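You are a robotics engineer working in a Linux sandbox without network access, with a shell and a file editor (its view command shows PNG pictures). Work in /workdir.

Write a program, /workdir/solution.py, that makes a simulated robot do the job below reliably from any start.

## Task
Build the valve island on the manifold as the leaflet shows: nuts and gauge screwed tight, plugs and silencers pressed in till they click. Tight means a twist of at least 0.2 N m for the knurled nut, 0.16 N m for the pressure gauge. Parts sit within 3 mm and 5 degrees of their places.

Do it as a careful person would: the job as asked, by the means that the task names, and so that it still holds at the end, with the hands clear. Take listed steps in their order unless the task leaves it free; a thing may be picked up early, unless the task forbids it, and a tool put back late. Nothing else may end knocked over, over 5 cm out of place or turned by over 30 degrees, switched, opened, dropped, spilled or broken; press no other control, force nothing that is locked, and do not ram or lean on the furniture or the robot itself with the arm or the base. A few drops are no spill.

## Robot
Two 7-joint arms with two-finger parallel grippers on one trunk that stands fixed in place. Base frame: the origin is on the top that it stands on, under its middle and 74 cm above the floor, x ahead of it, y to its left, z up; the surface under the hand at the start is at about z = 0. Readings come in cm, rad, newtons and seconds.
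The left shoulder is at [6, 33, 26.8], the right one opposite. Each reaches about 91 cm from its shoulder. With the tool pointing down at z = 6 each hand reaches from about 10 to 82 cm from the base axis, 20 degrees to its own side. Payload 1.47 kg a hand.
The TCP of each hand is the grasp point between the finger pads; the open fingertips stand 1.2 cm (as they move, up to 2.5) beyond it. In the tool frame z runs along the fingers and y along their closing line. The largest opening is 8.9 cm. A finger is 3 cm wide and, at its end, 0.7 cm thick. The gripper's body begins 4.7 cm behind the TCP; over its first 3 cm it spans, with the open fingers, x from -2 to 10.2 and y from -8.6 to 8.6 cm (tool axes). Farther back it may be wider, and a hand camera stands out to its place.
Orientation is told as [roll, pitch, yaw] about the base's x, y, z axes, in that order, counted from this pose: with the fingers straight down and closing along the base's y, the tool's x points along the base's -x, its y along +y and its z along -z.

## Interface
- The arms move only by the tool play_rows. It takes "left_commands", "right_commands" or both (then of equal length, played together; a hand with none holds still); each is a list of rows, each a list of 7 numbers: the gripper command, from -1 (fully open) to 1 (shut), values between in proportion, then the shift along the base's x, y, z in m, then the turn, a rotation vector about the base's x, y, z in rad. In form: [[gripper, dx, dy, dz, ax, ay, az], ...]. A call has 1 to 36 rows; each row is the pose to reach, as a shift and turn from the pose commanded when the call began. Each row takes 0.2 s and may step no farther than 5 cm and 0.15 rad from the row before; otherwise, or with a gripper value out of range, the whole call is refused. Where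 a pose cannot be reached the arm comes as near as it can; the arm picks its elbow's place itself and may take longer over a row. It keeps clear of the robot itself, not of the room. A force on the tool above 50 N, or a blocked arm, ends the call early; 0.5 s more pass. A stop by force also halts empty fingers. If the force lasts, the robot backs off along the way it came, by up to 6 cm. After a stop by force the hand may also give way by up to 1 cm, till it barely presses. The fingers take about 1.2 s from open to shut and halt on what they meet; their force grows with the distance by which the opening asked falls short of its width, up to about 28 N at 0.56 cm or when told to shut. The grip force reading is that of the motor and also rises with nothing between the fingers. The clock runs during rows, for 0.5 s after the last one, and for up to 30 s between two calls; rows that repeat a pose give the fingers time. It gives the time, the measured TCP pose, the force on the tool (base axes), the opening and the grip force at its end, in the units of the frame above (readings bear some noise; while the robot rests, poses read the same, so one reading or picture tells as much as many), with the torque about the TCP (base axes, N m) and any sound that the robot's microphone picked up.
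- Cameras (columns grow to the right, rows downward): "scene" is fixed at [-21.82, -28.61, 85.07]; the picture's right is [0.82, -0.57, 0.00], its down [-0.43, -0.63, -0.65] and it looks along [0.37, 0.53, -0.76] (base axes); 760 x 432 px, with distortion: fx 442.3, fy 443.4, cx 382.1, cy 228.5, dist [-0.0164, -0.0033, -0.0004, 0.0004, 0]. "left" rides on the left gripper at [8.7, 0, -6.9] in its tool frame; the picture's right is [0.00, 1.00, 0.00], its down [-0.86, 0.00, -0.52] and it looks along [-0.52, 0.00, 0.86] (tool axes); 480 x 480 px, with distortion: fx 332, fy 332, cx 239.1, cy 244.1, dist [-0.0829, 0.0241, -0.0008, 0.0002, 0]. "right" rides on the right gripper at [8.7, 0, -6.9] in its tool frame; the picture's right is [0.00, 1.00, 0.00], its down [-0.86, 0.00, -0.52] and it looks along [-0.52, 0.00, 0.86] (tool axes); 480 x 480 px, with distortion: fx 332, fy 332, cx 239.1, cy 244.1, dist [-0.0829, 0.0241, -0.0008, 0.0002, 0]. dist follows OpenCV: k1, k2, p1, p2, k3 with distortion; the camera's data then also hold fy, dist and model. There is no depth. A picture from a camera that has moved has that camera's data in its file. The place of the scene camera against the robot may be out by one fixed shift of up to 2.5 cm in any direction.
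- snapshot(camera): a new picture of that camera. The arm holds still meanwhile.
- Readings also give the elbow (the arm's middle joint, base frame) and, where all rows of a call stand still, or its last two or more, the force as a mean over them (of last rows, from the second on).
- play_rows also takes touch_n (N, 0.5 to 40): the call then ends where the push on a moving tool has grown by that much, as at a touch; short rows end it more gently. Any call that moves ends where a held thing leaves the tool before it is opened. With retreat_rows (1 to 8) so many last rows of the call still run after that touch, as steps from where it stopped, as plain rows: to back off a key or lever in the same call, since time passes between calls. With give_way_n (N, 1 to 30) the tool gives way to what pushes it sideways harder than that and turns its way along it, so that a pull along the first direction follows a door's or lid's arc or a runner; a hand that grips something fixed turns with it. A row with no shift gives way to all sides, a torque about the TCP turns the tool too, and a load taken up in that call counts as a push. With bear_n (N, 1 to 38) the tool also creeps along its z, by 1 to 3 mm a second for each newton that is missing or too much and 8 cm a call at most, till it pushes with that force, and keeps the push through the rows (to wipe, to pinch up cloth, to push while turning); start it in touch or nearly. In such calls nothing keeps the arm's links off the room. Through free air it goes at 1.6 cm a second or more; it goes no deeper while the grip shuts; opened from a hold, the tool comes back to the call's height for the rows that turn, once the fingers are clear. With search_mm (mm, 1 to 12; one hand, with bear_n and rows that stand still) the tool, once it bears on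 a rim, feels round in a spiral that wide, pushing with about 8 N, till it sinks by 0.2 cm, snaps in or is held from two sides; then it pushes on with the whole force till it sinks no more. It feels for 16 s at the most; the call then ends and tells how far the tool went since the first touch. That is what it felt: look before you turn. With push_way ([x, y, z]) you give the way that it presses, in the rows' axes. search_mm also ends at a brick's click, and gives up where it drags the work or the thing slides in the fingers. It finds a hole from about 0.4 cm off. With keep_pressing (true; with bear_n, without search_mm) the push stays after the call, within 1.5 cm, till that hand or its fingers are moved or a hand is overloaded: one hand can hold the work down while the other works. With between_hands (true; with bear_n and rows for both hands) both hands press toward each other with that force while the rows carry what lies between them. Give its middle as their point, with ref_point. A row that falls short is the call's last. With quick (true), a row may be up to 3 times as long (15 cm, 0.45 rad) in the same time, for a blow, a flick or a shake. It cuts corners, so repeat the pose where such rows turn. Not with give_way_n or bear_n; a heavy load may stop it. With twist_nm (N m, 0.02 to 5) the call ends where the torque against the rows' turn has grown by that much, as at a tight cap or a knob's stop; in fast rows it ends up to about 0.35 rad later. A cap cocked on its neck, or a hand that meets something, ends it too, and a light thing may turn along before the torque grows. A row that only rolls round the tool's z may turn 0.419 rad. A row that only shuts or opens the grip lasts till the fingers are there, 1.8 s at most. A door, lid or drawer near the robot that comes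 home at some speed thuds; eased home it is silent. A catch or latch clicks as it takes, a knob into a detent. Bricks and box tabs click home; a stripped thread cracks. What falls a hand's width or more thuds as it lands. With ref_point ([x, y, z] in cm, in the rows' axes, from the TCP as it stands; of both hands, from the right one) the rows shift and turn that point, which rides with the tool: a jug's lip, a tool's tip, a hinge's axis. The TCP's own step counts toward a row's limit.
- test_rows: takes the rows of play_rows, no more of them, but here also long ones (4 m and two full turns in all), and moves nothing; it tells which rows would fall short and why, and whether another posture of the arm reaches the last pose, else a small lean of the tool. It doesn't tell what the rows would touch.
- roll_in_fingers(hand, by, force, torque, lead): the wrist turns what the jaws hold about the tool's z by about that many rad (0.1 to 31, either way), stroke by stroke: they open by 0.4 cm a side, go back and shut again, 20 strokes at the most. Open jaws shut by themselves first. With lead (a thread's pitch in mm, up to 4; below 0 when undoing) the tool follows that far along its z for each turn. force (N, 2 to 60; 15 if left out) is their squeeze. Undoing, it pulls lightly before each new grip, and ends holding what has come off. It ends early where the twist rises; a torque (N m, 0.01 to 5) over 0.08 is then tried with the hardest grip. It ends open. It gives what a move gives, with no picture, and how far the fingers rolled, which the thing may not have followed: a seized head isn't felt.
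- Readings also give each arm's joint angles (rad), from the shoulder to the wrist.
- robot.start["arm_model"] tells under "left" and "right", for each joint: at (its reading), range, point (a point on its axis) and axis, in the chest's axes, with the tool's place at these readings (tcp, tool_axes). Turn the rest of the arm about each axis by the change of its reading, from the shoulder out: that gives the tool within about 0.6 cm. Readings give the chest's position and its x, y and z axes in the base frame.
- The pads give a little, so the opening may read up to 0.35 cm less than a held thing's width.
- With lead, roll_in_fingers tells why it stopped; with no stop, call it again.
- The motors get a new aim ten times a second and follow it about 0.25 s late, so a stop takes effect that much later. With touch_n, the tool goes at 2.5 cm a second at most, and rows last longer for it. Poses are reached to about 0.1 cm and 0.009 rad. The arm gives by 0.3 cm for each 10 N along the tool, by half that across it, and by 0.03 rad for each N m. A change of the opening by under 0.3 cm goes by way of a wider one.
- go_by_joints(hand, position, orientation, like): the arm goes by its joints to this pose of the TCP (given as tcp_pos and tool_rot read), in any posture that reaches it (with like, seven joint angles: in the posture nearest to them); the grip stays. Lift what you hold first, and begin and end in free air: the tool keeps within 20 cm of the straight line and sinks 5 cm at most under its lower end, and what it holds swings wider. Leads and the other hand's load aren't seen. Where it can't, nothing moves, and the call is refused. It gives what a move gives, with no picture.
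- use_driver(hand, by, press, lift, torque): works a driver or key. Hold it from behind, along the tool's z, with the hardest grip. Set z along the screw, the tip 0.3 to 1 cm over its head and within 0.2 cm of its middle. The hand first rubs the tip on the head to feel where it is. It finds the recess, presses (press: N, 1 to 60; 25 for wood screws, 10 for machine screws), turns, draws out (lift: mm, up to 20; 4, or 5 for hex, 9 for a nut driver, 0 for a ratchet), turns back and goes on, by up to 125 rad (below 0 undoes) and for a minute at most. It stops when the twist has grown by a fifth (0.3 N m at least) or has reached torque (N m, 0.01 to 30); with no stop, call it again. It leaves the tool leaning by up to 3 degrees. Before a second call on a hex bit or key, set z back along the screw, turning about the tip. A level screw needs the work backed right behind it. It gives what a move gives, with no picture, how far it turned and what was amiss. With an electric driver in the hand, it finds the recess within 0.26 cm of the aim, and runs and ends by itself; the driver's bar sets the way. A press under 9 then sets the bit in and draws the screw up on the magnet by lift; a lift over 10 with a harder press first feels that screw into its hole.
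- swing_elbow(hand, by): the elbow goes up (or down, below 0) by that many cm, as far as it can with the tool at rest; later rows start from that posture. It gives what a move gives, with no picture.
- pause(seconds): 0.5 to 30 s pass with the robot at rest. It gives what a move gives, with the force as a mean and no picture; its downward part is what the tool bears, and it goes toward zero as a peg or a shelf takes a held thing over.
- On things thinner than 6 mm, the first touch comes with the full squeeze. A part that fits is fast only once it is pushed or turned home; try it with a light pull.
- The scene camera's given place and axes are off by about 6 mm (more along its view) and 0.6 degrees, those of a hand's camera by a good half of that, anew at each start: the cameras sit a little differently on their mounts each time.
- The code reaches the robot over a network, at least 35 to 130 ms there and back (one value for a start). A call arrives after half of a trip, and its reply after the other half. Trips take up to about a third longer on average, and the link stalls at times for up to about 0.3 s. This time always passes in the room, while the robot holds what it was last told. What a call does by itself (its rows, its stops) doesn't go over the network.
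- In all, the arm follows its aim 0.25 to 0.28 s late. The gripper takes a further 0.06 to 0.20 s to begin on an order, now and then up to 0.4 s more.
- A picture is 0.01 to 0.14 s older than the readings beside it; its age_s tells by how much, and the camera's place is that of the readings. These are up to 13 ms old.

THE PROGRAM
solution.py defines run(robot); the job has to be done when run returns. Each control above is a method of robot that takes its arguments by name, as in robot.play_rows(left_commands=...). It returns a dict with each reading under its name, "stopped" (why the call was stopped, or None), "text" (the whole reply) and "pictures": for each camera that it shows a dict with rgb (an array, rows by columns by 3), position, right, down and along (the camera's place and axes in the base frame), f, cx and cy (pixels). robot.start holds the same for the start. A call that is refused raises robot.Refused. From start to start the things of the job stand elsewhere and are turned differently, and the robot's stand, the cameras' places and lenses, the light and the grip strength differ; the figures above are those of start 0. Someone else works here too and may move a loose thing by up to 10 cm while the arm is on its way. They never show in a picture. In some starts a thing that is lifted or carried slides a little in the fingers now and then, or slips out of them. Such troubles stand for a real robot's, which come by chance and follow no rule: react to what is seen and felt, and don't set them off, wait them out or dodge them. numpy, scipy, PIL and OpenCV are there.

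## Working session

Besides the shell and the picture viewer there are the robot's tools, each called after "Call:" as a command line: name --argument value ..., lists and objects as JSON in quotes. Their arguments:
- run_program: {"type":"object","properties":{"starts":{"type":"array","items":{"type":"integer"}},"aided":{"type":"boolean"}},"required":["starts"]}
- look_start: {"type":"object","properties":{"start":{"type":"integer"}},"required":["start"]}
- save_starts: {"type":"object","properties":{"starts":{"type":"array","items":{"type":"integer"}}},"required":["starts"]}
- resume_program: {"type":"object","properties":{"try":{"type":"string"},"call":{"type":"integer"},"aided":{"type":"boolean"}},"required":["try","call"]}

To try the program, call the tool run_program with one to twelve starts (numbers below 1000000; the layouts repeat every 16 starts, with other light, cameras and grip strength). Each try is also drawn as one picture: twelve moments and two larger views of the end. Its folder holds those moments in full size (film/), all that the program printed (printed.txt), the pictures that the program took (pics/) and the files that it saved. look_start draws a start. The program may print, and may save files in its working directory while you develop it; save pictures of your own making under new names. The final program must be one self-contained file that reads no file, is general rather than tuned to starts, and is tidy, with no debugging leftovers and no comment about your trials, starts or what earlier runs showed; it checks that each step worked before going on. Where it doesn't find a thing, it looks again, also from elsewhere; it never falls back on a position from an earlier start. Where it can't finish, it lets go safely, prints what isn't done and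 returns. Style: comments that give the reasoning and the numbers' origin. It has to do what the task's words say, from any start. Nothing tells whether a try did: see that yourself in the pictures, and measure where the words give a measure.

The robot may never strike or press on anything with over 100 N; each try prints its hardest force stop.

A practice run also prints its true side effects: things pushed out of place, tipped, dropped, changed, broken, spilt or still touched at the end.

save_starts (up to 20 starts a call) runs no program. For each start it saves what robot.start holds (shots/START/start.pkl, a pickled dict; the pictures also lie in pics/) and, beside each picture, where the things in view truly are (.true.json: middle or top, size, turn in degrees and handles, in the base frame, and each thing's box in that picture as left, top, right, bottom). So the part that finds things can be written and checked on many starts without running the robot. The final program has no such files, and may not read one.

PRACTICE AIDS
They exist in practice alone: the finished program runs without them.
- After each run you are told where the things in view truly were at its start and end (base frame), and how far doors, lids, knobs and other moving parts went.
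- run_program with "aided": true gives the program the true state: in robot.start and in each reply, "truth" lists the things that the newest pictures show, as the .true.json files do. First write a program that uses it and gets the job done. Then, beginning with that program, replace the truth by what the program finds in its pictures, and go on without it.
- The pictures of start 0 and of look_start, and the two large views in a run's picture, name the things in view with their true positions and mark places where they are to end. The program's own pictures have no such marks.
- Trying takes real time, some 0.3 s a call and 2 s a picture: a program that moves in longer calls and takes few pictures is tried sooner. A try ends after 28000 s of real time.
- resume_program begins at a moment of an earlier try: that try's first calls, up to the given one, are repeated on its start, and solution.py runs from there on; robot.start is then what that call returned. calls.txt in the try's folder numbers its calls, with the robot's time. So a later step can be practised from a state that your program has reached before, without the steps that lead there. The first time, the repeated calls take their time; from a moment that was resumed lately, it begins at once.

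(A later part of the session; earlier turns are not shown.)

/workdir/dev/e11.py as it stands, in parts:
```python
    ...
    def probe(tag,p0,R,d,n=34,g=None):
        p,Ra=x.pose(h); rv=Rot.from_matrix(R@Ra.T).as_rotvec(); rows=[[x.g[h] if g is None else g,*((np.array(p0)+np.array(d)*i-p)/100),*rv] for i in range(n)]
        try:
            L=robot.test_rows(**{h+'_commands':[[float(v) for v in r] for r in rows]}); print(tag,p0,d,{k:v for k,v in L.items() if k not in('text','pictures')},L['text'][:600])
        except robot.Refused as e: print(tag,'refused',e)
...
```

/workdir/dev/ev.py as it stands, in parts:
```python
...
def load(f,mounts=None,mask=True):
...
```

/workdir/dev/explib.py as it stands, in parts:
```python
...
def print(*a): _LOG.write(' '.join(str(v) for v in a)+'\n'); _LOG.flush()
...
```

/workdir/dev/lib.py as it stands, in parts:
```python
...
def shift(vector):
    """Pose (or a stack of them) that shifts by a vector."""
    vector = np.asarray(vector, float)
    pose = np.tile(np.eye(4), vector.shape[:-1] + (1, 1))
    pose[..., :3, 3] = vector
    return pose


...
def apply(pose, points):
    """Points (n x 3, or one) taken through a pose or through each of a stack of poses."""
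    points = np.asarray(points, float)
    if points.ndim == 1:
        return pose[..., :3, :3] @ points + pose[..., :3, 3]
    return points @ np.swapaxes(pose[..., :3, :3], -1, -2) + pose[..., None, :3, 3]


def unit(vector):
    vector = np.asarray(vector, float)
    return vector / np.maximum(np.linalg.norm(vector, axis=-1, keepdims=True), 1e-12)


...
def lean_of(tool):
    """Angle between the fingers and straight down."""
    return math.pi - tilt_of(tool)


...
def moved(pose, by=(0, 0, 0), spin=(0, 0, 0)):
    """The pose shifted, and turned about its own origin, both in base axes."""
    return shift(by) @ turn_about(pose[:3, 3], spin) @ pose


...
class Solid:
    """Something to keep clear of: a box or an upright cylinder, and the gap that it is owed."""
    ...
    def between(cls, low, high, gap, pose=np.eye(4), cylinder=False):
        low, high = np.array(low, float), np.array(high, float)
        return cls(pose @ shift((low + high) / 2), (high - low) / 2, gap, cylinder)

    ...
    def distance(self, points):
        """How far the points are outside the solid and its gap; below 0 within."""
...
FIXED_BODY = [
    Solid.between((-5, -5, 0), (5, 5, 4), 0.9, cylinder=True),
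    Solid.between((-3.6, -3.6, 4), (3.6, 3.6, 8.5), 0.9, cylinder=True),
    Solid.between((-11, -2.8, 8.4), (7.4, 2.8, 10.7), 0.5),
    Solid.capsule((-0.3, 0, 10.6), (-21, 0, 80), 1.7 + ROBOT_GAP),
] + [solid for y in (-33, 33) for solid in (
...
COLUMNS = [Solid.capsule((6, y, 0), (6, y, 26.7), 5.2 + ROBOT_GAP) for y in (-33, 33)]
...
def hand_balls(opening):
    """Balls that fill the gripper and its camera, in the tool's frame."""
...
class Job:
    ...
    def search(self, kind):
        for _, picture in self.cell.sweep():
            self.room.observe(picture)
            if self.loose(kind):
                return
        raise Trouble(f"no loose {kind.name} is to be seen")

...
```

```bash
cd /workdir; export OMP_NUM_THREADS=1 OPENBLAS_NUM_THREADS=1; cat > /tmp/p1.py <<'E'
import sys; sys.path.insert(0,'/workdir/dev')
from lib import *
import lib
D=[]
for s in (55,51):
    for centre,op,poses,text,oj,cur in pickle.load(open('/workdir/runs/022_start%d/probe.pkl'%s,'rb')):
        m=re.search(r'short: row ([\d, ]+) \(row (\d+): ([^;]*); short by ([\d.]+)',text)
        if not m: continue
        rows=[int(v) for v in m.group(1).split(',')]; first=int(m.group(2))
        if first<4 or 'meet' not in m.group(3) or rows!=list(range(first,36)): continue
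        way=unit(poses[-2][:3,3]-poses[-1][:3,3])
        T=moved(poses[first-1],way*float(m.group(4)))
        D.append((centre,op,T,m.group(3)[-9:]))
pickle.dump(D,open('/tmp/probe.pkl','wb'))
if __name__=='__main__':
  for centre in ((6,33,0),(6,-33,0),(0,0,0)):
    rows=[]
    for c,op,T,why in D:
        if c!=centre: continue
        b=hand_balls(op); w=apply(T,b[:,:3]); d=np.array([s.distance(w)-b[:,3] for s in FIXED_BODY+COLUMNS]); i,j=np.unravel_index(d.argmin(),d.shape)
        r=T[:3,3]-c; a=math.atan2(r[1],r[0]); tx=T[:3,:3].T@unit(-r*(1,1,0))
        rows.append((d.min(),'%.2f solid %d ball %s r %.1f bearing %.0f z %.1f op %.1f lean %.0f toward(tool) %s %s'%(d.min(),i,b[j],np.hypot(*r[:2]),math.degrees(a),r[2],op,math.degrees(lean_of(T)),tx,why)))
    rows.sort(reverse=True); print(centre,len(rows),np.percentile([r[0] for r in rows],[0,10,25,50,75,90,100]))
    print('\n'.join(r[1] for r in rows[:28:2]))
E
python /tmp/p1.py
```

```text
(6, 33, 0) 131 [-1.32  0.23  0.76  1.6   2.42  3.54  6.31]
6.31 solid 9 ball [-4.  -1.  -9.9  2. ] r 18.7 bearing -62 z 3.0 op 3.0 lean 0 toward(tool) [-0.89 -0.45  0.  ] ot's body
5.71 solid 9 ball [  0.    5.  -16.5   1.6] r 17.4 bearing -42 z 3.1 op 3.0 lean 0 toward(tool) [-0.6  0.8  0. ] ot's body
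5.49 solid 9 ball [-4.   1.  -9.9  2. ] r 18.0 bearing -41 z 2.6 op 5.4 lean 0 toward(tool) [-0.99  0.16  0.  ] ot's body
4.67 solid 2 ball [ 8.9  0.  -8.2  2.2] r 18.0 bearing -64 z 3.6 op 5.4 lean 0 toward(tool) [-0.83  0.56  0.  ] ot's body
4.34 solid 9 ball [ 0.    6.4  -4.71  1.  ] r 17.9 bearing 12 z 2.6 op 4.0 lean 0 toward(tool) [0.22 0.98 0.  ] ot's body
4.05 solid 9 ball [ 0.    5.9  -4.62  1.  ] r 13.8 bearing 1 z 4.3 op 3.0 lean 46 toward(tool) [0.04 0.9  0.44] ot's body
3.62 solid 9 ball [ 0.    5.9  -4.62  1.  ] r 13.7 bearing -29 z 2.8 op 3.0 lean 30 toward(tool) [0.35 0.87 0.34] ot's body
3.49 solid 9 ball [ 0.    5.9  -4.62  1.  ] r 13.7 bearing 6 z 3.9 op 3.0 lean 30 toward(tool) [-0.22  0.85  0.48] ot's body
3.37 solid 9 ball [-1.15  1.85  2.13  0.38] r 13.0 bearing -35 z 4.8 op 3.0 lean 46 toward(tool) [-0.1   0.79  0.6 ] ot's body
3.12 solid 9 ball [ 8.9  0.  -8.2  2.2] r 18.0 bearing 23 z 2.6 op 3.0 lean 0 toward(tool) [0.83 0.56 0.  ] ot's body
3.05 solid 6 ball [-1.15  1.85  2.13  0.38] r 13.1 bearing 44 z 3.2 op 3.0 lean 46 toward(tool) [-0.36  0.81  0.46] ot's body
2.86 solid 9 ball [ 0.    5.9  -4.62  1.  ] r 13.5 bearing -40 z 2.5 op 3.0 lean 30 toward(tool) [0.17 0.89 0.43] ot's body
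2.84 solid 9 ball [-4.  -1.  -9.9  2. ] r 13.4 bearing -60 z 3.7 op 4.0 lean 15 toward(tool) [-0.88 -0.46  0.14] ot's body
2.77 solid 6 ball [ 1.15 -1.85  2.13  0.38] r 12.6 bearing -15 z 2.9 op 3.0 lean 46 toward(tool) [ 0.56 -0.51  0.65] ot's body
(6, -33, 0) 159 [-0.66 -0.02  0.48  1.83  2.54  3.47  5.39]
5.39 solid 8 ball [ 8.9  0.  -8.2  2.2] r 17.7 bearing 69 z 3.6 op 3.0 lean 0 toward(tool) [ 0.62 -0.78  0.  ] other arm
5.29 solid 8 ball [-4.  -1.  -9.9  2. ] r 17.7 bearing 65 z 3.8 op 4.0 lean 0 toward(tool) [-1.   -0.04  0.  ] other arm
5.14 solid 2 ball [ 8.9  0.  -8.2  2.2] r 18.1 bearing 72 z 4.7 op 3.0 lean 0 toward(tool) [-1.   -0.08  0.  ] other arm
4.99 solid 8 ball [ 0.   -5.9  -4.62  1.  ] r 17.2 bearing 78 z 4.4 op 3.0 lean 0 toward(tool) [-0.49 -0.87  0.  ] other arm
4.24 solid 2 ball [ 0.    6.4  -4.71  1.  ] r 18.4 bearing 85 z 4.2 op 4.0 lean 0 toward(tool) [ 0.37 -0.93  0.  ] other arm
4.04 solid 8 ball [ 0.   -5.9  -4.62  1.  ] r 17.3 bearing 83 z 4.2 op 3.0 lean 0 toward(tool) [ 0.1 -1.   0. ] other arm
3.61 solid 8 ball [ 0.    6.4  -4.71  1.  ] r 16.9 bearing 75 z 2.6 op 4.0 lean 0 toward(tool) [0.31 0.95 0.  ] other arm
3.55 solid 8 ball [-4.   1.  -9.9  2. ] r 16.0 bearing 66 z 4.6 op 4.0 lean 0 toward(tool) [-1.    0.08  0.  ] other arm
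3.46 solid 8 ball [-1.15  2.35  2.04  0.38] r 13.5 bearing 30 z 4.8 op 4.0 lean 30 toward(tool) [-0.31  0.82  0.48] ot's body
3.22 solid 8 ball [ 0.    6.4  -4.71  1.  ] r 17.0 bearing 8 z 2.9 op 4.0 lean 0 toward(tool) [0.07 1.   0.  ] other arm
3.21 solid 8 ball [ 0.    5.9  -4.62  1.  ] r 16.5 bearing 18 z 4.4 op 3.0 lean 0 toward(tool) [-0.04  1.    0.  ] other arm
3.10 solid 8 ball [-1.15 -1.85  2.13  0.38] r 12.8 bearing 35 z 3.8 op 3.0 lean 46 toward(tool) [-0.14 -0.7   0.7 ] ot's body
3.02 solid 8 ball [ 0.    5.9  -4.62  1.  ] r 15.6 bearing 21 z 3.5 op 3.0 lean 0 toward(tool) [-0.39  0.92  0.  ] ot's body
2.94 solid 2 ball [ 8.9  0.  -8.2  2.2] r 17.9 bearing 71 z 4.6 op 5.4 lean 0 toward(tool) [-0.84 -0.54  0.  ] other arm
(0, 0, 0) 78 [-3.7  -2.36 -2.07 -1.4  -0.63  0.97  7.17]
7.17 solid 9 ball [  0.    5.  -16.5   1.6] r 22.4 bearing 42 z 5.0 op 5.4 lean 15 toward(tool) [0.73 0.64 0.22] ot's body
6.79 solid 8 ball [ 8.9  0.  -8.2  2.2] r 18.3 bearing -32 z 2.9 op 3.0 lean 30 toward(tool) [-0.43  0.84  0.33] other arm
1.55 solid 2 ball [-4.   1.  -9.9  2. ] r 10.7 bearing -43 z 2.9 op 3.0 lean 15 toward(tool) [-0.43  0.87  0.25] ot's body
1.07 solid 0 ball [ 1.15 -2.35  2.04  0.38] r 10.5 bearing 12 z 3.4 op 4.0 lean 46 toward(tool) [ 0.45 -0.82  0.36] ot's body
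0.94 solid 0 ball [-1.15  2.35  2.04  0.38] r 10.5 bearing -34 z 2.5 op 4.0 lean 30 toward(tool) [-0.35  0.8   0.49] ot's body
0.18 solid 2 ball [-4.  -1.  -9.9  2. ] r 9.4 bearing 41 z 3.5 op 3.0 lean 0 toward(tool) [-0.74 -0.68  0.  ] ot's body
0.14 solid 0 ball [1.15 3.05 1.84 0.38] r 10.1 bearing 6 z 3.1 op 5.4 lean 46 toward(tool) [0.43 0.74 0.52] ot's body
0.00 solid 2 ball [ 0.   2.6 -7.4  2.7] r 10.2 bearing -31 z 4.8 op 4.0 lean 15 toward(tool) [-0.34  0.91  0.25] ot's body
-0.41 solid 0 ball [1.15 1.85 2.13 0.38] r 8.8 bearing 25 z 4.2 op 3.0 lean 30 toward(tool) [0.4  0.77 0.49] ot's body
-0.52 solid 2 ball [-4.   1.  -9.9  2. ] r 10.2 bearing -46 z 2.8 op 3.0 lean 0 toward(tool) [-0.58  0.82  0.  ] ot's body
-0.67 solid 2 ball [-4.  -1.  -9.9  2. ] r 10.6 bearing 38 z 2.6 op 5.4 lean 0 toward(tool) [-0.49 -0.87  0.  ] ot's body
-0.96 solid 2 ball [ 0.    6.4  -4.71  1.  ] r 9.7 bearing -28 z 4.1 op 4.0 lean 15 toward(tool) [0.68 0.7  0.23] ot's body
-1.00 solid 2 ball [ 0.   0.  -7.4  2.7] r 8.3 bearing -34 z 4.3 op 3.0 lean 15 toward(tool) [-0.82  0.53  0.19] ot's body
-1.19 solid 2 ball [ 0.   0.  -7.4  2.7] r 9.6 bearing -23 z 4.3 op 3.0 lean 0 toward(tool) [-0.69  0.72  0.  ] ot's body
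```

```bash
cd /workdir; export OMP_NUM_THREADS=1 OPENBLAS_NUM_THREADS=1; cat > /tmp/p2.py <<'E'
import sys; sys.path.insert(0,'/workdir/dev')
from lib import *
D=pickle.load(open('/tmp/probe.pkl','rb'))
for centre in ((6,-33,0),(6,33,0)):
    rows=[]
    for c,op,T,why in D:
        if c!=centre: continue
        r=T[:3,3]-c; a=math.atan2(r[1],r[0]); tx=T[:3,:3].T@unit(-r*(1,1,0))
        rows.append((round(math.degrees(lean_of(T))),why,round(math.degrees(a)),'xy %s r %.1f z %.1f op %.1f toward %s'%(r[:2],np.hypot(*r[:2]),r[2],op,tx)))
    rows.sort(); print(centre)
    for r in rows[::2 if centre[1]<0 else 3]: print(*r)
E
python /tmp/p2.py
```

```text
(6, -33, 0)
0 ot's body 3 xy [13.48  0.74] r 13.5 z 2.9 op 5.4 toward [ 0.68 -0.74  0.  ]
0 ot's body 4 xy [13.76  1.06] r 13.8 z 4.5 op 4.0 toward [ 0.59 -0.81  0.  ]
0 ot's body 14 xy [14.09  3.41] r 14.5 z 4.9 op 3.0 toward [-0.51  0.86  0.  ]
0 ot's body 20 xy [14.94  5.45] r 15.9 z 4.2 op 5.4 toward [ 0.18 -0.98  0.  ]
0 ot's body 22 xy [14.51  5.99] r 15.7 z 5.0 op 4.0 toward [-0.08  1.    0.  ]
0 ot's body 23 xy [13.6   5.85] r 14.8 z 2.6 op 4.0 toward [ 0.88 -0.48  0.  ]
0 ot's body 26 xy [13.94  6.79] r 15.5 z 4.4 op 3.0 toward [-0.23 -0.97  0.  ]
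0 ot's body 33 xy [13.05  8.55] r 15.6 z 4.9 op 3.0 toward [-0.1   0.99  0.  ]
0 ot's body 36 xy [14.21 10.39] r 17.6 z 3.4 op 3.0 toward [1.   0.08 0.  ]
0 ot's body 39 xy [11.47  9.2 ] r 14.7 z 3.3 op 4.0 toward [0.82 0.58 0.  ]
0 ot's body 40 xy [11.74  9.96] r 15.4 z 4.7 op 5.4 toward [ 0.13 -0.99  0.  ]
0 ot's body 41 xy [12.06 10.67] r 16.1 z 4.6 op 3.0 toward [ 0.93 -0.36  0.  ]
0 ot's body 46 xy [10.09 10.55] r 14.6 z 4.4 op 3.0 toward [0.33 0.94 0.  ]
0 ot's body 60 xy [ 8.35 14.69] r 16.9 z 4.2 op 5.4 toward [ 0.98 -0.21  0.  ]
0 other arm 8 xy [16.85  2.24] r 17.0 z 2.9 op 4.0 toward [0.07 1.   0.  ]
0 other arm 18 xy [15.73  5.  ] r 16.5 z 4.4 op 3.0 toward [-0.04  1.    0.  ]
0 other arm 22 xy [14.88  5.88] r 16.0 z 4.2 op 4.0 toward [ 0.91 -0.41  0.  ]
0 other arm 27 xy [12.52  6.26] r 14.0 z 3.1 op 5.4 toward [ 0.66 -0.75  0.  ]
0 other arm 33 xy [12.51  8.27] r 15.0 z 2.9 op 3.0 toward [0.68 0.73 0.  ]
0 other arm 35 xy [13.19  9.23] r 16.1 z 3.5 op 4.0 toward [-0.16  0.99  0.  ]
0 other arm 48 xy [11.21 12.51] r 16.8 z 2.6 op 3.0 toward [ 0.89 -0.46  0.  ]
0 other arm 55 xy [ 9.87 14.21] r 17.3 z 3.5 op 4.0 toward [0.59 0.8  0.  ]
0 other arm 61 xy [ 8.58 15.25] r 17.5 z 3.6 op 4.0 toward [0.97 0.25 0.  ]
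0 other arm 62 xy [ 8.13 15.5 ] r 17.5 z 4.0 op 3.0 toward [-0.45 -0.89  0.  ]
0 other arm 65 xy [ 6.7  14.53] r 16.0 z 3.3 op 4.0 toward [-0.13 -0.99  0.  ]
0 other arm 66 xy [ 6.59 14.58] r 16.0 z 4.6 op 4.0 toward [-1.    0.08  0.  ]
0 other arm 69 xy [ 6.47 16.48] r 17.7 z 3.6 op 3.0 toward [ 0.62 -0.78  0.  ]
0 other arm 72 xy [ 5.52 17.24] r 18.1 z 4.7 op 3.0 toward [-1.   -0.08  0.  ]
0 other arm 73 xy [ 5.1  17.16] r 17.9 z 3.1 op 4.0 toward [-0.98 -0.18  0.  ]
0 other arm 76 xy [ 4.37 17.46] r 18.0 z 3.3 op 4.0 toward [-0.93 -0.37  0.  ]
0 other arm 80 xy [ 3.03 17.95] r 18.2 z 3.3 op 3.0 toward [-0.98 -0.19  0.  ]
0 other arm 81 xy [ 2.82 17.07] r 17.3 z 4.1 op 4.0 toward [ 0.68 -0.74  0.  ]
0 other arm 82 xy [ 2.5  18.03] r 18.2 z 2.6 op 4.0 toward [0.68 0.73 0.  ]
0 other arm 83 xy [ 2.14 17.27] r 17.4 z 4.8 op 5.4 toward [0.8 0.6 0. ]
15 ot's body -1 xy [12.8  -0.18] r 12.8 z 3.3 op 3.0 toward [ 0.69 -0.68  0.23]
15 ot's body 8 xy [14.18  1.87] r 14.3 z 5.0 op 3.0 toward [ 0.94 -0.31  0.17]
15 ot's body 11 xy [14.05  2.67] r 14.3 z 4.1 op 3.0 toward [-0.08 -0.97  0.21]
15 ot's body 11 xy [15.69  3.11] r 16.0 z 4.6 op 3.0 toward [0.97 0.12 0.2 ]
15 ot's body 21 xy [12.42  4.75] r 13.3 z 4.5 op 3.0 toward [ 0.92 -0.37  0.11]
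15 ot's body 28 xy [11.87  6.43] r 13.5 z 4.3 op 4.0 toward [ 0.51 -0.83  0.23]
15 ot's body 34 xy [13.45  9.21] r 16.3 z 4.6 op 4.0 toward [0.97 0.2  0.11]
15 ot's body 37 xy [12.13  8.99] r 15.1 z 2.6 op 3.0 toward [ 0.94 -0.27  0.23]
15 ot's body 40 xy [10.51  8.95] r 13.8 z 4.7 op 5.4 toward [ 0.05 -0.97  0.26]
15 ot's body 45 xy [11.19 11.29] r 15.9 z 3.4 op 5.4 toward [ 0.99 -0.06  0.11]
15 ot's body 49 xy [ 9.29 10.87] r 14.3 z 2.8 op 5.4 toward [-0.41 -0.91  0.1 ]
15 ot's body 53 xy [ 8.13 10.78] r 13.5 z 3.5 op 5.4 toward [ 0.07 -0.97  0.25]
15 ot's body 68 xy [ 5.51 13.41] r 14.5 z 4.0 op 5.4 toward [ 0.93 -0.32  0.15]
15 ot's body 71 xy [ 4.86 14.09] r 14.9 z 4.3 op 3.0 toward [0.98 0.06 0.21]
15 ot's body 80 xy [ 2.53 14.99] r 15.2 z 4.3 op 4.0 toward [0.97 0.2  0.14]
15 other arm 45 xy [8.44 8.53] r 12.0 z 4.3 op 4.0 toward [ 0.83 -0.54  0.14]
15 other arm 73 xy [ 4.21 13.77] r 14.4 z 3.7 op 5.4 toward [-0.24 -0.97  0.11]
30 ot's body 12 xy [11.65  2.42] r 11.9 z 4.5 op 5.4 toward [0.68 0.56 0.48]
30 ot's body 15 xy [14.21  3.75] r 14.7 z 2.5 op 3.0 toward [ 0.34 -0.92  0.19]
30 ot's body 26 xy [11.11  5.51] r 12.4 z 4.8 op 3.0 toward [ 0.86 -0.18  0.48]
30 ot's body 30 xy [11.67  6.78] r 13.5 z 4.8 op 4.0 toward [-0.31  0.82  0.48]
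30 ot's body 33 xy [10.32  6.7 ] r 12.3 z 2.9 op 4.0 toward [0.81 0.37 0.45]
30 ot's body 35 xy [10.76  7.64] r 13.2 z 3.4 op 4.0 toward [ 0.47 -0.73  0.49]
30 ot's body 38 xy [8.24 6.5 ] r 10.5 z 3.5 op 3.0 toward [0.77 0.41 0.49]
30 ot's body 42 xy [9.89 9.04] r 13.4 z 3.3 op 4.0 toward [ 0.42 -0.88  0.22]
30 ot's body 53 xy [7.4  9.83] r 12.3 z 3.6 op 5.4 toward [-0.46 -0.75  0.48]
30 ot's body 64 xy [ 5.1  10.42] r 11.6 z 2.6 op 5.4 toward [ 0.66 -0.66  0.37]
30 ot's body 71 xy [ 4.34 12.36] r 13.1 z 3.4 op 5.4 toward [0.42 0.89 0.18]
30 ot's body 75 xy [ 3.19 11.78] r 12.2 z 3.8 op 3.0 toward [-0.27 -0.83  0.49]
30 ot's body 81 xy [ 1.94 12.85] r 13.0 z 2.7 op 4.0 toward [0.91 0.18 0.37]
46 ot's body 8 xy [12.39  1.66] r 12.5 z 4.1 op 5.4 toward [ 0.78 -0.53  0.32]
46 ot's body 17 xy [12.34  3.75] r 12.9 z 2.7 op 4.0 toward [0.43 0.85 0.32]
46 ot's body 21 xy [12.17  4.57] r 13.0 z 3.6 op 5.4 toward [ 0.25 -0.65  0.72]
46 ot's body 23 xy [8.3  3.49] r 9.0 z 3.2 op 5.4 toward [0.74 0.1  0.67]
46 ot's body 31 xy [10.84  6.62] r 12.7 z 4.3 op 5.4 toward [-0.22  0.66  0.72]
46 ot's body 32 xy [9.78 6.05] r 11.5 z 4.5 op 3.0 toward [ 0.65 -0.37  0.66]
46 ot's body 34 xy [11.42  7.74] r 13.8 z 3.0 op 5.4 toward [-0.11  0.96  0.26]
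46 ot's body 35 xy [10.53  7.28] r 12.8 z 3.8 op 3.0 toward [-0.14 -0.7   0.7 ]
46 ot's body 40 xy [8.34 7.02] r 10.9 z 4.3 op 5.4 toward [0.55 0.53 0.65]
46 ot's body 55 xy [5.37 7.72] r 9.4 z 3.6 op 3.0 toward [ 0.82 -0.06  0.56]
46 ot's body 58 xy [4.8  7.61] r 9.0 z 4.2 op 4.0 toward [ 0.71 -0.04  0.71]
46 ot's body 60 xy [ 6.17 10.87] r 12.5 z 2.6 op 3.0 toward [ 0.05 -0.8   0.6 ]
46 ot's body 64 xy [ 5.24 10.68] r 11.9 z 3.5 op 3.0 toward [-0.46 -0.78  0.42]
46 ot's body 67 xy [ 4.95 11.48] r 12.5 z 2.9 op 3.0 toward [-0.35 -0.79  0.51]
46 ot's body 76 xy [ 2.94 11.53] r 11.9 z 4.5 op 3.0 toward [0.13 0.79 0.59]
46 ot's body 83 xy [ 1.41 11.92] r 12.0 z 2.8 op 3.0 toward [ 0.96 -0.    0.29]
(6, 33, 0)
0 ot's body -64 xy [  7.81 -16.22] r 18.0 z 3.6 op 5.4 toward [-0.83  0.56  0.  ]
0 ot's body -47 xy [ 12.24 -13.2 ] r 18.0 z 2.8 op 4.0 toward [-0.26  0.96  0.  ]
0 ot's body -41 xy [ 13.52 -11.88] r 18.0 z 2.6 op 5.4 toward [-0.99  0.16  0.  ]
0 ot's body -14 xy [17.48 -4.31] r 18.0 z 2.7 op 5.4 toward [-0.68  0.73  0.  ]
0 ot's body 5 xy [17.93  1.53] r 18.0 z 4.5 op 3.0 toward [0.96 0.27 0.  ]
0 ot's body 21 xy [17.08  6.56] r 18.3 z 2.5 op 3.0 toward [ 1.   -0.06  0.  ]
0 ot's body 32 xy [15.24  9.58] r 18.0 z 4.2 op 4.0 toward [ 0.98 -0.22  0.  ]
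0 ot's body 42 xy [13.24 12.04] r 17.9 z 4.5 op 5.4 toward [ 0.98 -0.22  0.  ]
0 ot's body 48 xy [11.95 13.33] r 17.9 z 2.7 op 4.0 toward [0.92 0.38 0.  ]
15 ot's body -61 xy [ 5.59 -9.93] r 11.4 z 3.6 op 4.0 toward [-0.85  0.47  0.23]
15 ot's body -40 xy [ 9.96 -8.35] r 13.0 z 3.4 op 3.0 toward [-0.46  0.85  0.24]
15 ot's body -30 xy [12.66 -7.27] r 14.6 z 2.5 op 3.0 toward [0.38 0.9  0.23]
15 ot's body -17 xy [13.73 -4.33] r 14.4 z 4.9 op 3.0 toward [0.08 0.98 0.18]
15 ot's body -8 xy [13.86 -2.  ] r 14.0 z 4.1 op 4.0 toward [-0.49  0.87  0.1 ]
15 ot's body -5 xy [14.54 -1.29] r 14.6 z 3.3 op 4.0 toward [0.28 0.94 0.19]
15 ot's body 7 xy [13.99  1.73] r 14.1 z 4.7 op 5.4 toward [0.17 0.96 0.24]
15 ot's body 11 xy [14.51  2.94] r 14.8 z 2.6 op 5.4 toward [0.89 0.38 0.25]
15 ot's body 22 xy [13.63  5.51] r 14.7 z 3.6 op 4.0 toward [-0.12  0.98  0.17]
15 ot's body 42 xy [10.68  9.51] r 14.3 z 3.7 op 3.0 toward [0.33 0.93 0.17]
15 ot's body 51 xy [ 8.33 10.24] r 13.2 z 4.3 op 4.0 toward [ 0.55 -0.81  0.18]
15 ot's body 58 xy [ 7.48 11.95] r 14.1 z 2.6 op 4.0 toward [0.65 0.76 0.1 ]
15 ot's body 68 xy [ 6.15 14.99] r 16.2 z 4.7 op 4.0 toward [0.98 0.03 0.18]
30 ot's body -62 xy [ 4.76 -9.02] r 10.2 z 4.8 op 5.4 toward [ 0.7  -0.53  0.48]
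30 ot's body -52 xy [ 7.37 -9.47] r 12.0 z 2.7 op 3.0 toward [-0.48  0.72  0.5 ]
30 ot's body -45 xy [ 6.35 -6.38] r 9.0 z 4.8 op 5.4 toward [-0.82  0.3   0.49]
30 ot's body -41 xy [ 8.98 -7.8 ] r 11.9 z 3.8 op 3.0 toward [-0.65  0.63  0.42]
30 ot's body -37 xy [ 9.63 -7.32] r 12.1 z 3.3 op 5.4 toward [ 0.55 -0.67  0.49]
30 ot's body -30 xy [11.3  -6.42] r 13.0 z 4.2 op 5.4 toward [0.65 0.69 0.31]
30 ot's body -26 xy [ 9.85 -4.9 ] r 11.0 z 4.8 op 3.0 toward [-0.78  0.48  0.4 ]
30 ot's body -2 xy [11.59 -0.46] r 11.6 z 4.0 op 4.0 toward [-0.74  0.47  0.48]
30 ot's body 5 xy [11.55  1.06] r 11.6 z 4.3 op 5.4 toward [ 0.75 -0.45  0.49]
30 ot's body 19 xy [11.81  4.09] r 12.5 z 3.3 op 4.0 toward [0.87 0.02 0.5 ]
30 ot's body 33 xy [11.66  7.57] r 13.9 z 4.5 op 3.0 toward [ 0.18 -0.95  0.27]
30 ot's body 43 xy [9.29 8.66] r 12.7 z 2.5 op 4.0 toward [0.88 0.04 0.47]
30 ot's body 54 xy [ 8.15 11.26] r 13.9 z 3.6 op 3.0 toward [0.74 0.62 0.24]
30 ot's body 62 xy [ 5.67 10.46] r 11.9 z 3.5 op 3.0 toward [ 0.67 -0.56  0.5 ]
46 ot's body -54 xy [  7.5  -10.49] r 12.9 z 4.8 op 5.4 toward [0.32 0.85 0.41]
46 ot's body -41 xy [ 9.4  -8.08] r 12.4 z 4.0 op 5.4 toward [0.09 0.69 0.72]
46 ot's body -35 xy [10.64 -7.48] r 13.0 z 4.8 op 3.0 toward [-0.1   0.79  0.6 ]
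46 ot's body -27 xy [12.04 -6.11] r 13.5 z 3.1 op 4.0 toward [-0.42  0.84  0.34]
46 ot's body -15 xy [13.26 -3.46] r 13.7 z 3.9 op 3.0 toward [0.27 0.86 0.44]
46 ot's body 5 xy [13.24  1.23] r 13.3 z 3.5 op 3.0 toward [0.17 0.78 0.6 ]
46 ot's body 34 xy [10.4   6.93] r 12.5 z 3.0 op 5.4 toward [0.26 0.65 0.71]
46 ot's body 53 xy [5.82 7.76] r 9.7 z 4.3 op 5.4 toward [0.79 0.02 0.61]
```

```bash
cd /workdir; export OMP_NUM_THREADS=1 OPENBLAS_NUM_THREADS=1; cat > /tmp/p3.py <<'E'
import sys; sys.path.insert(0,'/workdir/dev')
from lib import *
D=pickle.load(open('/tmp/probe.pkl','rb'))
E=[(c,op,T,why) for c,op,T,why in D if c[1]!=0 and 'body' in why and not (c[1]>0 and lean_of(T)<0.3)]
print(len(E))
for name,B in (('open',hand_balls(8.9)),('open+shut',np.vstack([hand_balls(8.9),hand_balls(0.0)])),('6',hand_balls(6.0))):
  W=np.array([apply(T,B[:,:3])-c for c,op,T,why in E])
  def res(p):
    s=Solid.between((-p[0]+p[2],-p[0],0),(p[0]+p[2],p[0],p[1]),0,cylinder=True)
    return (s.distance(W)-B[:,3]).min(1)-p[3]
  for H in (2,8,14,20):
    r=least_squares(res,[7,H,0,0.5],loss='soft_l1',f_scale=0.2); print(name,r.x,np.percentile(res(r.x),[0,5,25,50,75,95,100]))
E
python /tmp/p3.py
```

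```text
180
open [-56.72  -1.96   1.58  64.08] [-1.6  -0.7  -0.17  0.01  0.15  0.48  1.38]
open [-56.72  -1.96   1.58  64.08] [-1.6  -0.7  -0.17  0.01  0.15  0.48  1.38]
open [-56.72  -1.96   1.58  64.08] [-1.6  -0.7  -0.17  0.01  0.15  0.48  1.38]
open [-56.72  -1.96   1.58  64.08] [-1.6  -0.7  -0.17  0.01  0.15  0.48  1.38]
open+shut [22.96  5.41 -3.12 -3.36] [-0.2  -0.19 -0.12 -0.05  0.24  0.32  0.47]
open+shut [-29.38   3.11   1.5   36.39] [-2.83 -1.33 -0.3   0.04  0.17  0.56  1.34]
open+shut [-29.38   3.11   1.5   36.39] [-2.83 -1.33 -0.3   0.04  0.17  0.56  1.34]
open+shut [ 10.14 184.23   1.18  -3.58] [-1.29 -1.05 -0.74  0.06  0.64  0.88  1.16]
6 [19.38  6.76  2.32 -4.04] [-0.23 -0.17 -0.1  -0.01  0.06  0.44  0.76]
6 [-40.79   1.24   1.5   47.96] [-2.7  -1.09 -0.38 -0.01  0.45  0.84  1.26]
6 [-40.78   1.24   1.5   47.96] [-2.7  -1.09 -0.38 -0.01  0.45  0.84  1.26]
6 [10.19 30.6   1.34 -3.61] [-1.38 -1.16 -0.74  0.01  0.69  1.23  1.53]
```

```bash
cd /workdir; export OMP_NUM_THREADS=1 OPENBLAS_NUM_THREADS=1; cat > /tmp/p3.py <<'E'
import sys; sys.path.insert(0,'/workdir/dev')
from lib import *
D=pickle.load(open('/tmp/probe.pkl','rb'))
E=[(c,op,T,why) for c,op,T,why in D if c[1]!=0 and 'body' in why and not (c[1]>0 and lean_of(T)<0.3)]
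print(len(E))
for name,B in (('open',hand_balls(8.9)),('open+shut',np.vstack([hand_balls(8.9),hand_balls(0.0)])),('7',hand_balls(7.0))):
  W=np.array([apply(T,B[:,:3])-c for c,op,T,why in E])
  def res(p):
    s=Solid(shift((p[2],0,0)),(p[0],p[0],p[1]),0,cylinder=True)
    return (s.distance(W)-B[:,3]).min(1)-1.0
  for H in (3,8,14):
    r=least_squares(res,[6.3,H,0],bounds=([3,0.5,-3],[10,30,3]),loss='soft_l1',f_scale=0.2); print(name,r.x,np.percentile(res(r.x),[0,5,25,50,75,95,100]))
  if name=='open':
    d=(Solid(shift((r.x[2],0,0)),(r.x[0],r.x[0],r.x[1]),0,cylinder=True).distance(W)-B[:,3]); 
    for i in np.argsort(-np.abs(res(r.x)))[:25]:
        c,op,T,why=E[i]; rr=T[:3,3]-c; print('   %.2f'%res(r.x)[i],B[d[i].argmin()],W[i,d[i].argmin()],'lean %.0f'%math.degrees(lean_of(T)),op,T[:3,:3].T@unit(-rr*(1,1,0)))
E
python /tmp/p3.py
```

```text
180
open [ 5.87 11.76  1.49] [-1.66 -1.37 -0.61  0.08  0.25  0.65  1.64]
open [ 5.87 11.76  1.49] [-1.66 -1.37 -0.61  0.08  0.25  0.65  1.64]
open [ 5.85 11.79  1.5 ] [-1.66 -1.37 -0.61  0.08  0.25  0.62  1.6 ]
   -1.66 [ 8.9  0.  -8.2  2.2] [ 4.73  6.65 10.75] lean 0 4.0 [ 0.88 -0.48  0.  ]
   -1.62 [ 8.9  0.  -8.2  2.2] [ 3.68  7.04 12.26] lean 0 4.0 [ 0.87 -0.49  0.  ]
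   1.60 [ 8.9  0.  -8.2  2.2] [ 7.68  4.21 16.32] lean 30 3.0 [ 0.86 -0.18  0.48]
   -1.56 [ 0.   -7.9  -5.95  1.  ] [ 5.09  5.17 11.55] lean 15 3.0 [ 0.2  -0.96  0.2 ]
   -1.54 [ 8.9  0.  -8.2  2.2] [ 7.46  4.59 11.56] lean 0 3.0 [1.   0.08 0.  ]
   1.51 [ 8.9  0.  -8.2  2.2] [ 7.25 -4.91 16.19] lean 30 4.0 [ 0.78 -0.4   0.47]
   -1.50 [ 8.9  0.  -8.2  2.2] [ 9.03  0.64 11.54] lean 0 4.0 [0.82 0.58 0.  ]
   -1.45 [ 0.    7.9  -5.95  1.  ] [ 6.16  4.4  11.24] lean 15 5.4 [0.05 0.99 0.11]
   -1.45 [ 8.9  0.  -8.2  2.2] [ 3.7   7.11 12.54] lean 15 3.0 [ 0.92 -0.37  0.11]
   -1.43 [ 0.   -7.9  -5.95  1.  ] [ 6.43  4.11 10.7 ] lean 0 5.4 [ 0.13 -0.99  0.  ]
   -1.41 [ 0.    7.9  -5.95  1.  ] [ 7.49  2.38 10.91] lean 0 4.0 [-0.08  1.    0.  ]
   -1.37 [ 0.   -7.9  -5.95  1.  ] [ 6.69  3.89 10.74] lean 0 5.4 [ 0.17 -0.98  0.  ]
   -1.37 [ 0.    7.9  -5.95  1.  ] [ 6.92  3.56 10.8 ] lean 0 3.0 [-0.1   0.99  0.  ]
   -1.36 [ 8.9  0.  -8.2  2.2] [ 9.12  0.22 12.28] lean 15 3.0 [0.87 0.44 0.23]
   -1.34 [ 0.   -7.9  -5.95  1.  ] [ 7.35  2.85 11.62] lean 15 3.0 [ 0.31 -0.94  0.13]
   -1.34 [ 8.9  0.  -8.2  2.2] [ 6.52  5.69 12.47] lean 15 4.0 [ 0.96 -0.27  0.13]
   -1.32 [ 0.   -7.9  -5.95  1.  ] [ 6.    4.44 12.3 ] lean 15 5.4 [ 0.02 -0.97  0.23]
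   -1.31 [ 0.   -7.9  -5.95  1.  ] [ 4.35  5.89 11.24] lean 15 5.4 [ 0.07 -0.97  0.25]
   1.30 [ 8.9  0.  -8.2  2.2] [ 6.88  5.92 15.75] lean 30 5.4 [ 0.88 -0.02  0.47]
   -1.19 [-1.15  4.8   0.8   0.38] [ 2.55 -5.95  1.78] lean 46 3.0 [-0.84  0.26  0.48]
   -1.18 [ 8.9  0.  -8.2  2.2] [ 3.7   7.53 12.16] lean 15 5.4 [ 0.99 -0.06  0.11]
   -1.17 [ 8.9  0.  -8.2  2.2] [ 3.07  7.73 11.38] lean 0 4.0 [ 0.94 -0.33  0.  ]
   -1.16 [ 0.   -7.9  -5.95  1.  ] [ 7.39  3.18 11.35] lean 15 3.0 [-0.08 -0.97  0.21]
   -1.14 [ 8.9  0.  -8.2  2.2] [ 9.27  1.12 12.31] lean 30 3.0 [ 0.91 -0.34  0.24]
   -1.13 [ 8.9  0.  -8.2  2.2] [ 4.92  7.14 10.75] lean 46 4.0 [0.94 0.05 0.33]
open+shut [ 5.82 12.03  1.22] [-2.41 -1.29 -0.72  0.09  0.44  0.65  1.48]
open+shut [ 5.84 12.04  1.18] [-2.39 -1.27 -0.73  0.08  0.46  0.67  1.48]
open+shut [ 5.84 12.04  1.18] [-2.39 -1.27 -0.73  0.08  0.46  0.67  1.48]
7 [ 5.71 11.98  1.39] [-1.87 -1.24 -0.55  0.01  0.52  0.99  1.53]
7 [ 5.71 11.98  1.39] [-1.87 -1.24 -0.55  0.01  0.52  0.99  1.53]
7 [ 5.71 11.98  1.39] [-1.87 -1.24 -0.55  0.01  0.52  0.99  1.52]
```

```bash
cd /workdir; export OMP_NUM_THREADS=1 OPENBLAS_NUM_THREADS=1; cat > /tmp/p4.py <<'E'
import sys; sys.path.insert(0,'/workdir/dev')
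from lib import *
D=pickle.load(open('/tmp/probe.pkl','rb'))
E=[(c,op,T,why) for c,op,T,why in D if c[1]!=0 and 'body' in why and not (c[1]>0 and lean_of(T)<0.3)]
B=hand_balls(8.9)
W=np.array([apply(T,B[:,:3])-c for c,op,T,why in E])
def dist(p,W=W):
    return np.minimum(Solid(shift((p[2],0,0)),(p[0],p[0],p[1]),0,cylinder=True).distance(W),Solid(shift((p[4],0,0)),(p[3],p[3],30),0,cylinder=True).distance(W))-B[:,3]-1.0
res=lambda p: dist(p).min(1)
for H in (3,6,9):
    r=least_squares(res,[6.3,H,1,4.5,0],bounds=([3,0.5,-3,2,-3],[10,30,3,8,3]),loss='soft_l1',f_scale=0.2); print(r.x,np.percentile(res(r.x),[0,5,25,50,75,95,100]))
d=dist(r.x)
for i in np.argsort(-np.abs(res(r.x)))[:14]:
    c,op,T,why=E[i]; rr=T[:3,3]-c; print('   %.2f'%res(r.x)[i],B[d[i].argmin()],W[i,d[i].argmin()],'lean %.0f'%math.degrees(lean_of(T)),op,T[:3,:3].T@unit(-rr*(1,1,0)))
print('other arm'); O=[(c,op,T,why) for c,op,T,why in D if c[1]<0 and 'other' in why]
W2=np.array([apply(T,B[:,:3])-c for c,op,T,why in O]); d=dist(r.x,W2); print(np.percentile(d.min(1),[0,5,25,50,75,95,100]))
print('mast'); M=[(c,op,T,why) for c,op,T,why in D if c[1]==0]
W3=np.array([apply(T,B[:,:3])-c for c,op,T,why in M])
for name,S in (('foot',FIXED_BODY[:2]),('all',FIXED_BODY[:4])):
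    d=np.min([s.distance(W3)-B[:,3] for s in S],0); print(name,np.percentile(d.min(1),[0,5,25,50,75,90,95,100]))
for i in np.argsort(-d.min(1))[:8]: c,op,T,why=M[i]; print('   %.2f'%d[i].min(),B[d[i].argmin()],W3[i,d[i].argmin()],'lean %.0f'%math.degrees(lean_of(T)),T[:3,3],why)
E
python /tmp/p4.py
```

```text
[5.9  8.13 1.72 4.81 1.08] [-1.27 -0.42 -0.08 -0.    0.07  0.43  1.1 ]
[5.9  8.11 1.73 4.81 1.06] [-1.27 -0.42 -0.08  0.    0.07  0.43  1.08]
[5.9  8.13 1.72 4.81 1.08] [-1.27 -0.42 -0.08 -0.    0.07  0.43  1.1 ]
   -1.27 [-1.15  4.8   0.8   0.38] [ 2.55 -5.95  1.78] lean 46 3.0 [-0.84  0.26  0.48]
   1.10 [ 8.9  0.  -8.2  2.2] [-1.6   8.7  12.58] lean 15 5.4 [ 0.93 -0.32  0.15]
   -0.88 [1.15 4.8  0.8  0.38] [ 7.95 -1.48  1.55] lean 46 3.0 [0.73 0.39 0.57]
   0.79 [ 8.9  0.  -8.2  2.2] [-0.24  8.7  14.58] lean 15 5.4 [ 0.79 -0.6   0.12]
   -0.75 [-1.15  4.8   0.8   0.38] [ 1.05 -6.5   2.56] lean 46 3.0 [-0.68  0.61  0.41]
   0.62 [ 8.9  0.  -8.2  2.2] [ 8.61  4.21 12.53] lean 46 3.0 [ 0.92 -0.07  0.37]
   0.61 [ 8.9  0.  -8.2  2.2] [ 6.08  7.02 14.76] lean 30 3.0 [0.74 0.62 0.24]
   -0.60 [ 0.    7.9  -5.95  1.  ] [7.76 3.86 8.74] lean 0 5.4 [-0.15  0.99  0.  ]
   0.59 [ 8.9  0.  -8.2  2.2] [ 9.29  2.56 14.65] lean 46 5.4 [0.79 0.02 0.61]
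   -0.58 [1.15 4.8  0.8  0.38] [7.35 3.64 2.46] lean 46 4.0 [0.43 0.85 0.32]
   -0.58 [-1.15  4.8   0.8   0.38] [ 3.16 -6.55  2.25] lean 30 5.4 [-0.85  0.24  0.46]
   -0.55 [ 1.15 -4.8   0.8   0.38] [5.67 5.45 2.37] lean 30 5.4 [ 0.66 -0.66  0.37]
   0.51 [ 8.9  0.  -8.2  2.2] [ 9.6  -0.19 11.79] lean 0 3.0 [0.95 0.32 0.  ]
   -0.50 [ 8.9  0.  -8.2  2.2] [ 3.68  7.04 12.26] lean 0 4.0 [ 0.87 -0.49  0.  ]
other arm
[-0.41 -0.26  0.46  1.52  3.69  5.95  6.16]
mast
foot [-1.57 -1.19 -0.65 -0.35 -0.15  0.39  2.18 12.87]
all [-3.7  -2.6  -2.23 -1.47 -0.73 -0.3   0.67 10.42]
   10.42 [ 1.15 -4.8   0.8   0.38] [17.6   7.11  6.14] lean 46 [16.74 11.3   3.56] ot's body
   8.68 [ 8.9  0.  -8.2  2.2] [16.29  8.34 15.15] lean 15 [16.75 14.87  4.98] ot's body
   7.21 [-1.15  4.8  -0.85  0.42] [10.92 -9.1   4.66] lean 30 [15.58 -9.6   2.91] other arm
   5.10 [1.15 4.8  0.8  0.38] [9.21 7.89 5.83] lean 46 [12.77 10.13  3.13] ot's body
   -0.11 [-0.82  4.8   0.8   0.38] [4.8 3.7 4.5] lean 30 [9.64 4.65 4.69] ot's body
   -0.15 [1.15 4.8  0.8  0.38] [4.23 4.43 3.66] lean 15 [8.54 6.93 3.21] ot's body
   -0.22 [1.15 4.8  0.8  0.38] [5.4  2.74 3.73] lean 46 [10.05  1.01  3.07] ot's body
   -0.30 [ 1.15 -4.8   0.8   0.38] [ 5.97 -0.35  3.2 ] lean 46 [10.27  2.2   3.36] ot's body
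```

```bash
cd /workdir; grep -n "SEAT plug of station 4" -A70 runs/020_start46/log.txt | cut -c1-300 | grep -v "rows" | head -50
```

```text
1662:2317.5 SEAT plug of station 4
1663-2317.5    plan plug [45.29  4.86  1.1 ] tilt 90 sharp 11 RESTAGE left cost 20.8 w3.5 0.3 at [45.7   4.87  2.94] lean 0 open 4.7 q [0.62 0.21 0.   2.14 0.   0.79 0.63] | 0.5 at [14.29 -0.29  2.94] lean 0 open 4.3 q [ 1.33 -0.23  0.    2.66  0.    0.72  0.54]
1664-2327.4      l go dq 0.02 [45.72, 4.79, 11.19] err [ 0.02 -0.08  0.05] F [-0.8, 0.2, 0.1] Tz 0.02 op 3.00 0.10 q3,7 0.02 0.64  
1666-2328.7    picture 122 left hover
1667-2328.7    seen True sharp 17 TRUTH off [ 0.08 -0.04  0.  ] dyaw -110.9 tilt 90.0/90
1668-2328.7    plan plug [45.28  4.76  1.1 ] tilt 90 sharp 17 RESTAGE left cost 20.6 w3.5 0.2 at [45.7   4.74  2.94] lean 0 open 4.7 q [0.62 0.21 0.   2.14 0.   0.79 0.59] | 0.4 at [14.29 -0.29  2.94] lean 0 open 4.3 q [ 1.33 -0.23  0.    2.66  0.    0.72  0.54]
1673-2339.1    picture 123 left grip
1674-2339.1    gripped plug support 0.65 [-0.09 -0.01  0.07] [-0.    0.01  0.  ] TRUTH off [ 0.08 -0.04  0.  ] dyaw -160.8 tilt 90.0/90
1677-2341.3    plan plug [45.28  4.76  1.1 ] tilt 90 sharp 17 RESTAGE left cost 18.1 w3.5 0.1 at [44.45  8.    3.01] lean 0 open 4.3 q [0.58 0.13 0.   2.24 0.   0.77 0.57]
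1678-2342.4      l go dq 0.01 [44.45, 8.04, 11.27] err [-0.02  0.04  0.06] F [0.2, -0.4, -0.7] Tz 0.00 op 3.53 28.00 q3,7 0.01 0.58  
1684-2352.8    plan plug [44.06  8.03  1.1 ] tilt 90 sharp 5 RESTAGE left cost 28.6 w3.5 0.2 at [44.48  8.03  2.94] lean 0 open 4.7 q [ 0.58  0.13  0.    2.25 -0.    0.76  0.58] | 0.4 at [14.29 -0.29  2.94] lean 0 open 4.3 q [ 1.33 -0.23  0.    2.66  0.    0.72  0.54]
1685-2361.8      l go dq 0.01 [42.49, 8.0, 8.59] err [-0.02 -0.01  0.02] F [-0.3, 0.6, -0.1] Tz -0.01 op 4.29 0.30 q3,7 0.00 0.93  
1686-2361.8    picture 124 left look
1687-2361.8    plan plug [43.98  8.06  1.1 ] tilt 90 sharp 20 RESTAGE left cost 28.7 w3.5 0.3 at [44.4   8.06  2.94] lean 0 open 4.7 q [ 0.58  0.13  0.    2.25 -0.    0.76  0.58] | 0.4 at [14.29 -0.29  2.94] lean 0 open 4.3 q [ 1.33 -0.23  0.    2.66  0.    0.72  0.54]
1688-2371.8      l go dq 0.02 [44.37, 8.05, 11.14] err [-0.02  0.01 -0.  ] F [-0.7, -0.3, -1.1] Tz 0.00 op 4.29 0.00 q3,7 0.02 0.58  
1690-2372.8    picture 125 left hover
1691-2372.8    seen True sharp 17 TRUTH off [0.02 0.08 0.  ] dyaw -68.2 tilt 90.0/90
1692-2372.8    plan plug [44.02  8.08  1.1 ] tilt 90 sharp 17 RESTAGE left cost 28.6 w3.5 0.2 at [44.43  8.08  2.94] lean 0 open 4.7 q [0.58 0.13 0.   2.25 0.   0.76 0.57] | 0.4 at [14.29 -0.29  2.94] lean 0 open 4.3 q [ 1.33 -0.23  0.    2.66  0.    0.72  0.54]
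1697-2382.6    picture 126 left grip
1698-2382.6    gripped plug support 0.65 [-0.07 -0.    0.09] [-0.    0.01 -0.  ] TRUTH off [ 0.02 -0.02  0.  ] dyaw -87.2 tilt 90.0/90
1701-2384.9    plan plug [44.02  8.08  1.1 ] tilt 90 sharp 17 RESTAGE left cost 26.2 w3.5 0.2 at [44.41  8.    2.93] lean 0 open 4.3 q [0.58 0.13 0.   2.25 0.   0.76 0.58]
1707-2395.2    plan plug [44.    7.97  1.1 ] tilt 90 sharp 5 RESTAGE left cost 36.6 w3.5 0.2 at [44.41  7.96  2.94] lean 0 open 4.7 q [ 0.58  0.13  0.    2.25 -0.    0.77  0.58] | 0.4 at [14.29 -0.29  2.94] lean 0 open 4.3 q [ 1.33 -0.23  0.    2.66  0.    0.72  0.54]
1708-2406.4      l go dq 0.03 [44.04, 6.35, 8.61] err [ 0.02 -0.07  0.04] F [-0.7, -0.7, 0.7] Tz 0.00 op 4.27 0.00 q3,7 -0.03 2.40  
1709-2406.4    picture 127 left look
1710-2406.4    plan plug [44.02  7.99  1.1 ] tilt 90 sharp 19 RESTAGE left cost 36.8 w3.5 0.4 at [44.43  7.99  2.94] lean 0 open 4.7 q [0.58 0.13 0.   2.25 0.   0.76 0.58] | 0.5 at [14.41  0.    2.94] lean 0 open 4.3 q [ 1.32 -0.24  0.    2.66  0.    0.72  1.32]
1711-2418.5      l go dq 0.05 [44.46, 8.07, 11.17] err [0.03 0.08 0.03] F [0.4, -0.3, 0.6] Tz 0.01 op 4.27 0.10 q3,7 0.05 0.58  
1713-2419.5    picture 128 left hover
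1714-2419.5    seen True sharp 17 TRUTH off [ 0.06 -0.02  0.  ] dyaw -68.2 tilt 90.0/90
1715-2419.5    plan plug [44.06  7.98  1.1 ] tilt 90 sharp 17 RESTAGE left cost 36.6 w3.5 0.2 at [44.47  7.98  2.94] lean 0 open 4.7 q [0.58 0.13 0.   2.25 0.   0.76 0.57] | 0.4 at [14.29 -0.29  2.94] lean 0 open 4.3 q [ 1.33 -0.23  0.    2.66  0.    0.72  0.54]
1721-2430.6    picture 129 left grip
1722-2430.6    gripped plug support 0.63 [-0.09 -0.02  0.06] [-0.    0.01  0.  ] TRUTH off [ 0.06 -0.02 -0.  ] dyaw 82.8 tilt 90.0/90
1725-2432.8    plan plug [44.06  7.98  1.1 ] tilt 90 sharp 17 RESTAGE left cost 34.2 w3.5 0.2 at [44.38  8.    2.91] lean 0 open 4.3 q [ 0.58  0.13  0.    2.25 -0.    0.76  0.58]
1726-2433.8      l go dq 0.06 [44.39, 7.96, 11.18] err [ 0.04 -0.04  0.07] F [-0.7, 0.3, -0.6] Tz 0.01 op 3.49 28.00 q3,7 0.06 0.59  
1732-2443.7    plan plug [44.03  7.96  1.1 ] tilt 90 sharp 5 RESTAGE left cost 44.6 w3.5 0.2 at [44.44  7.96  2.94] lean 0 open 4.7 q [ 0.58  0.13  0.    2.25 -0.    0.77  0.58] | 0.4 at [14.29 -0.29  2.94] lean 0 open 4.3 q [ 1.33 -0.23  0.    2.66  0.    0.72  0.54]
```

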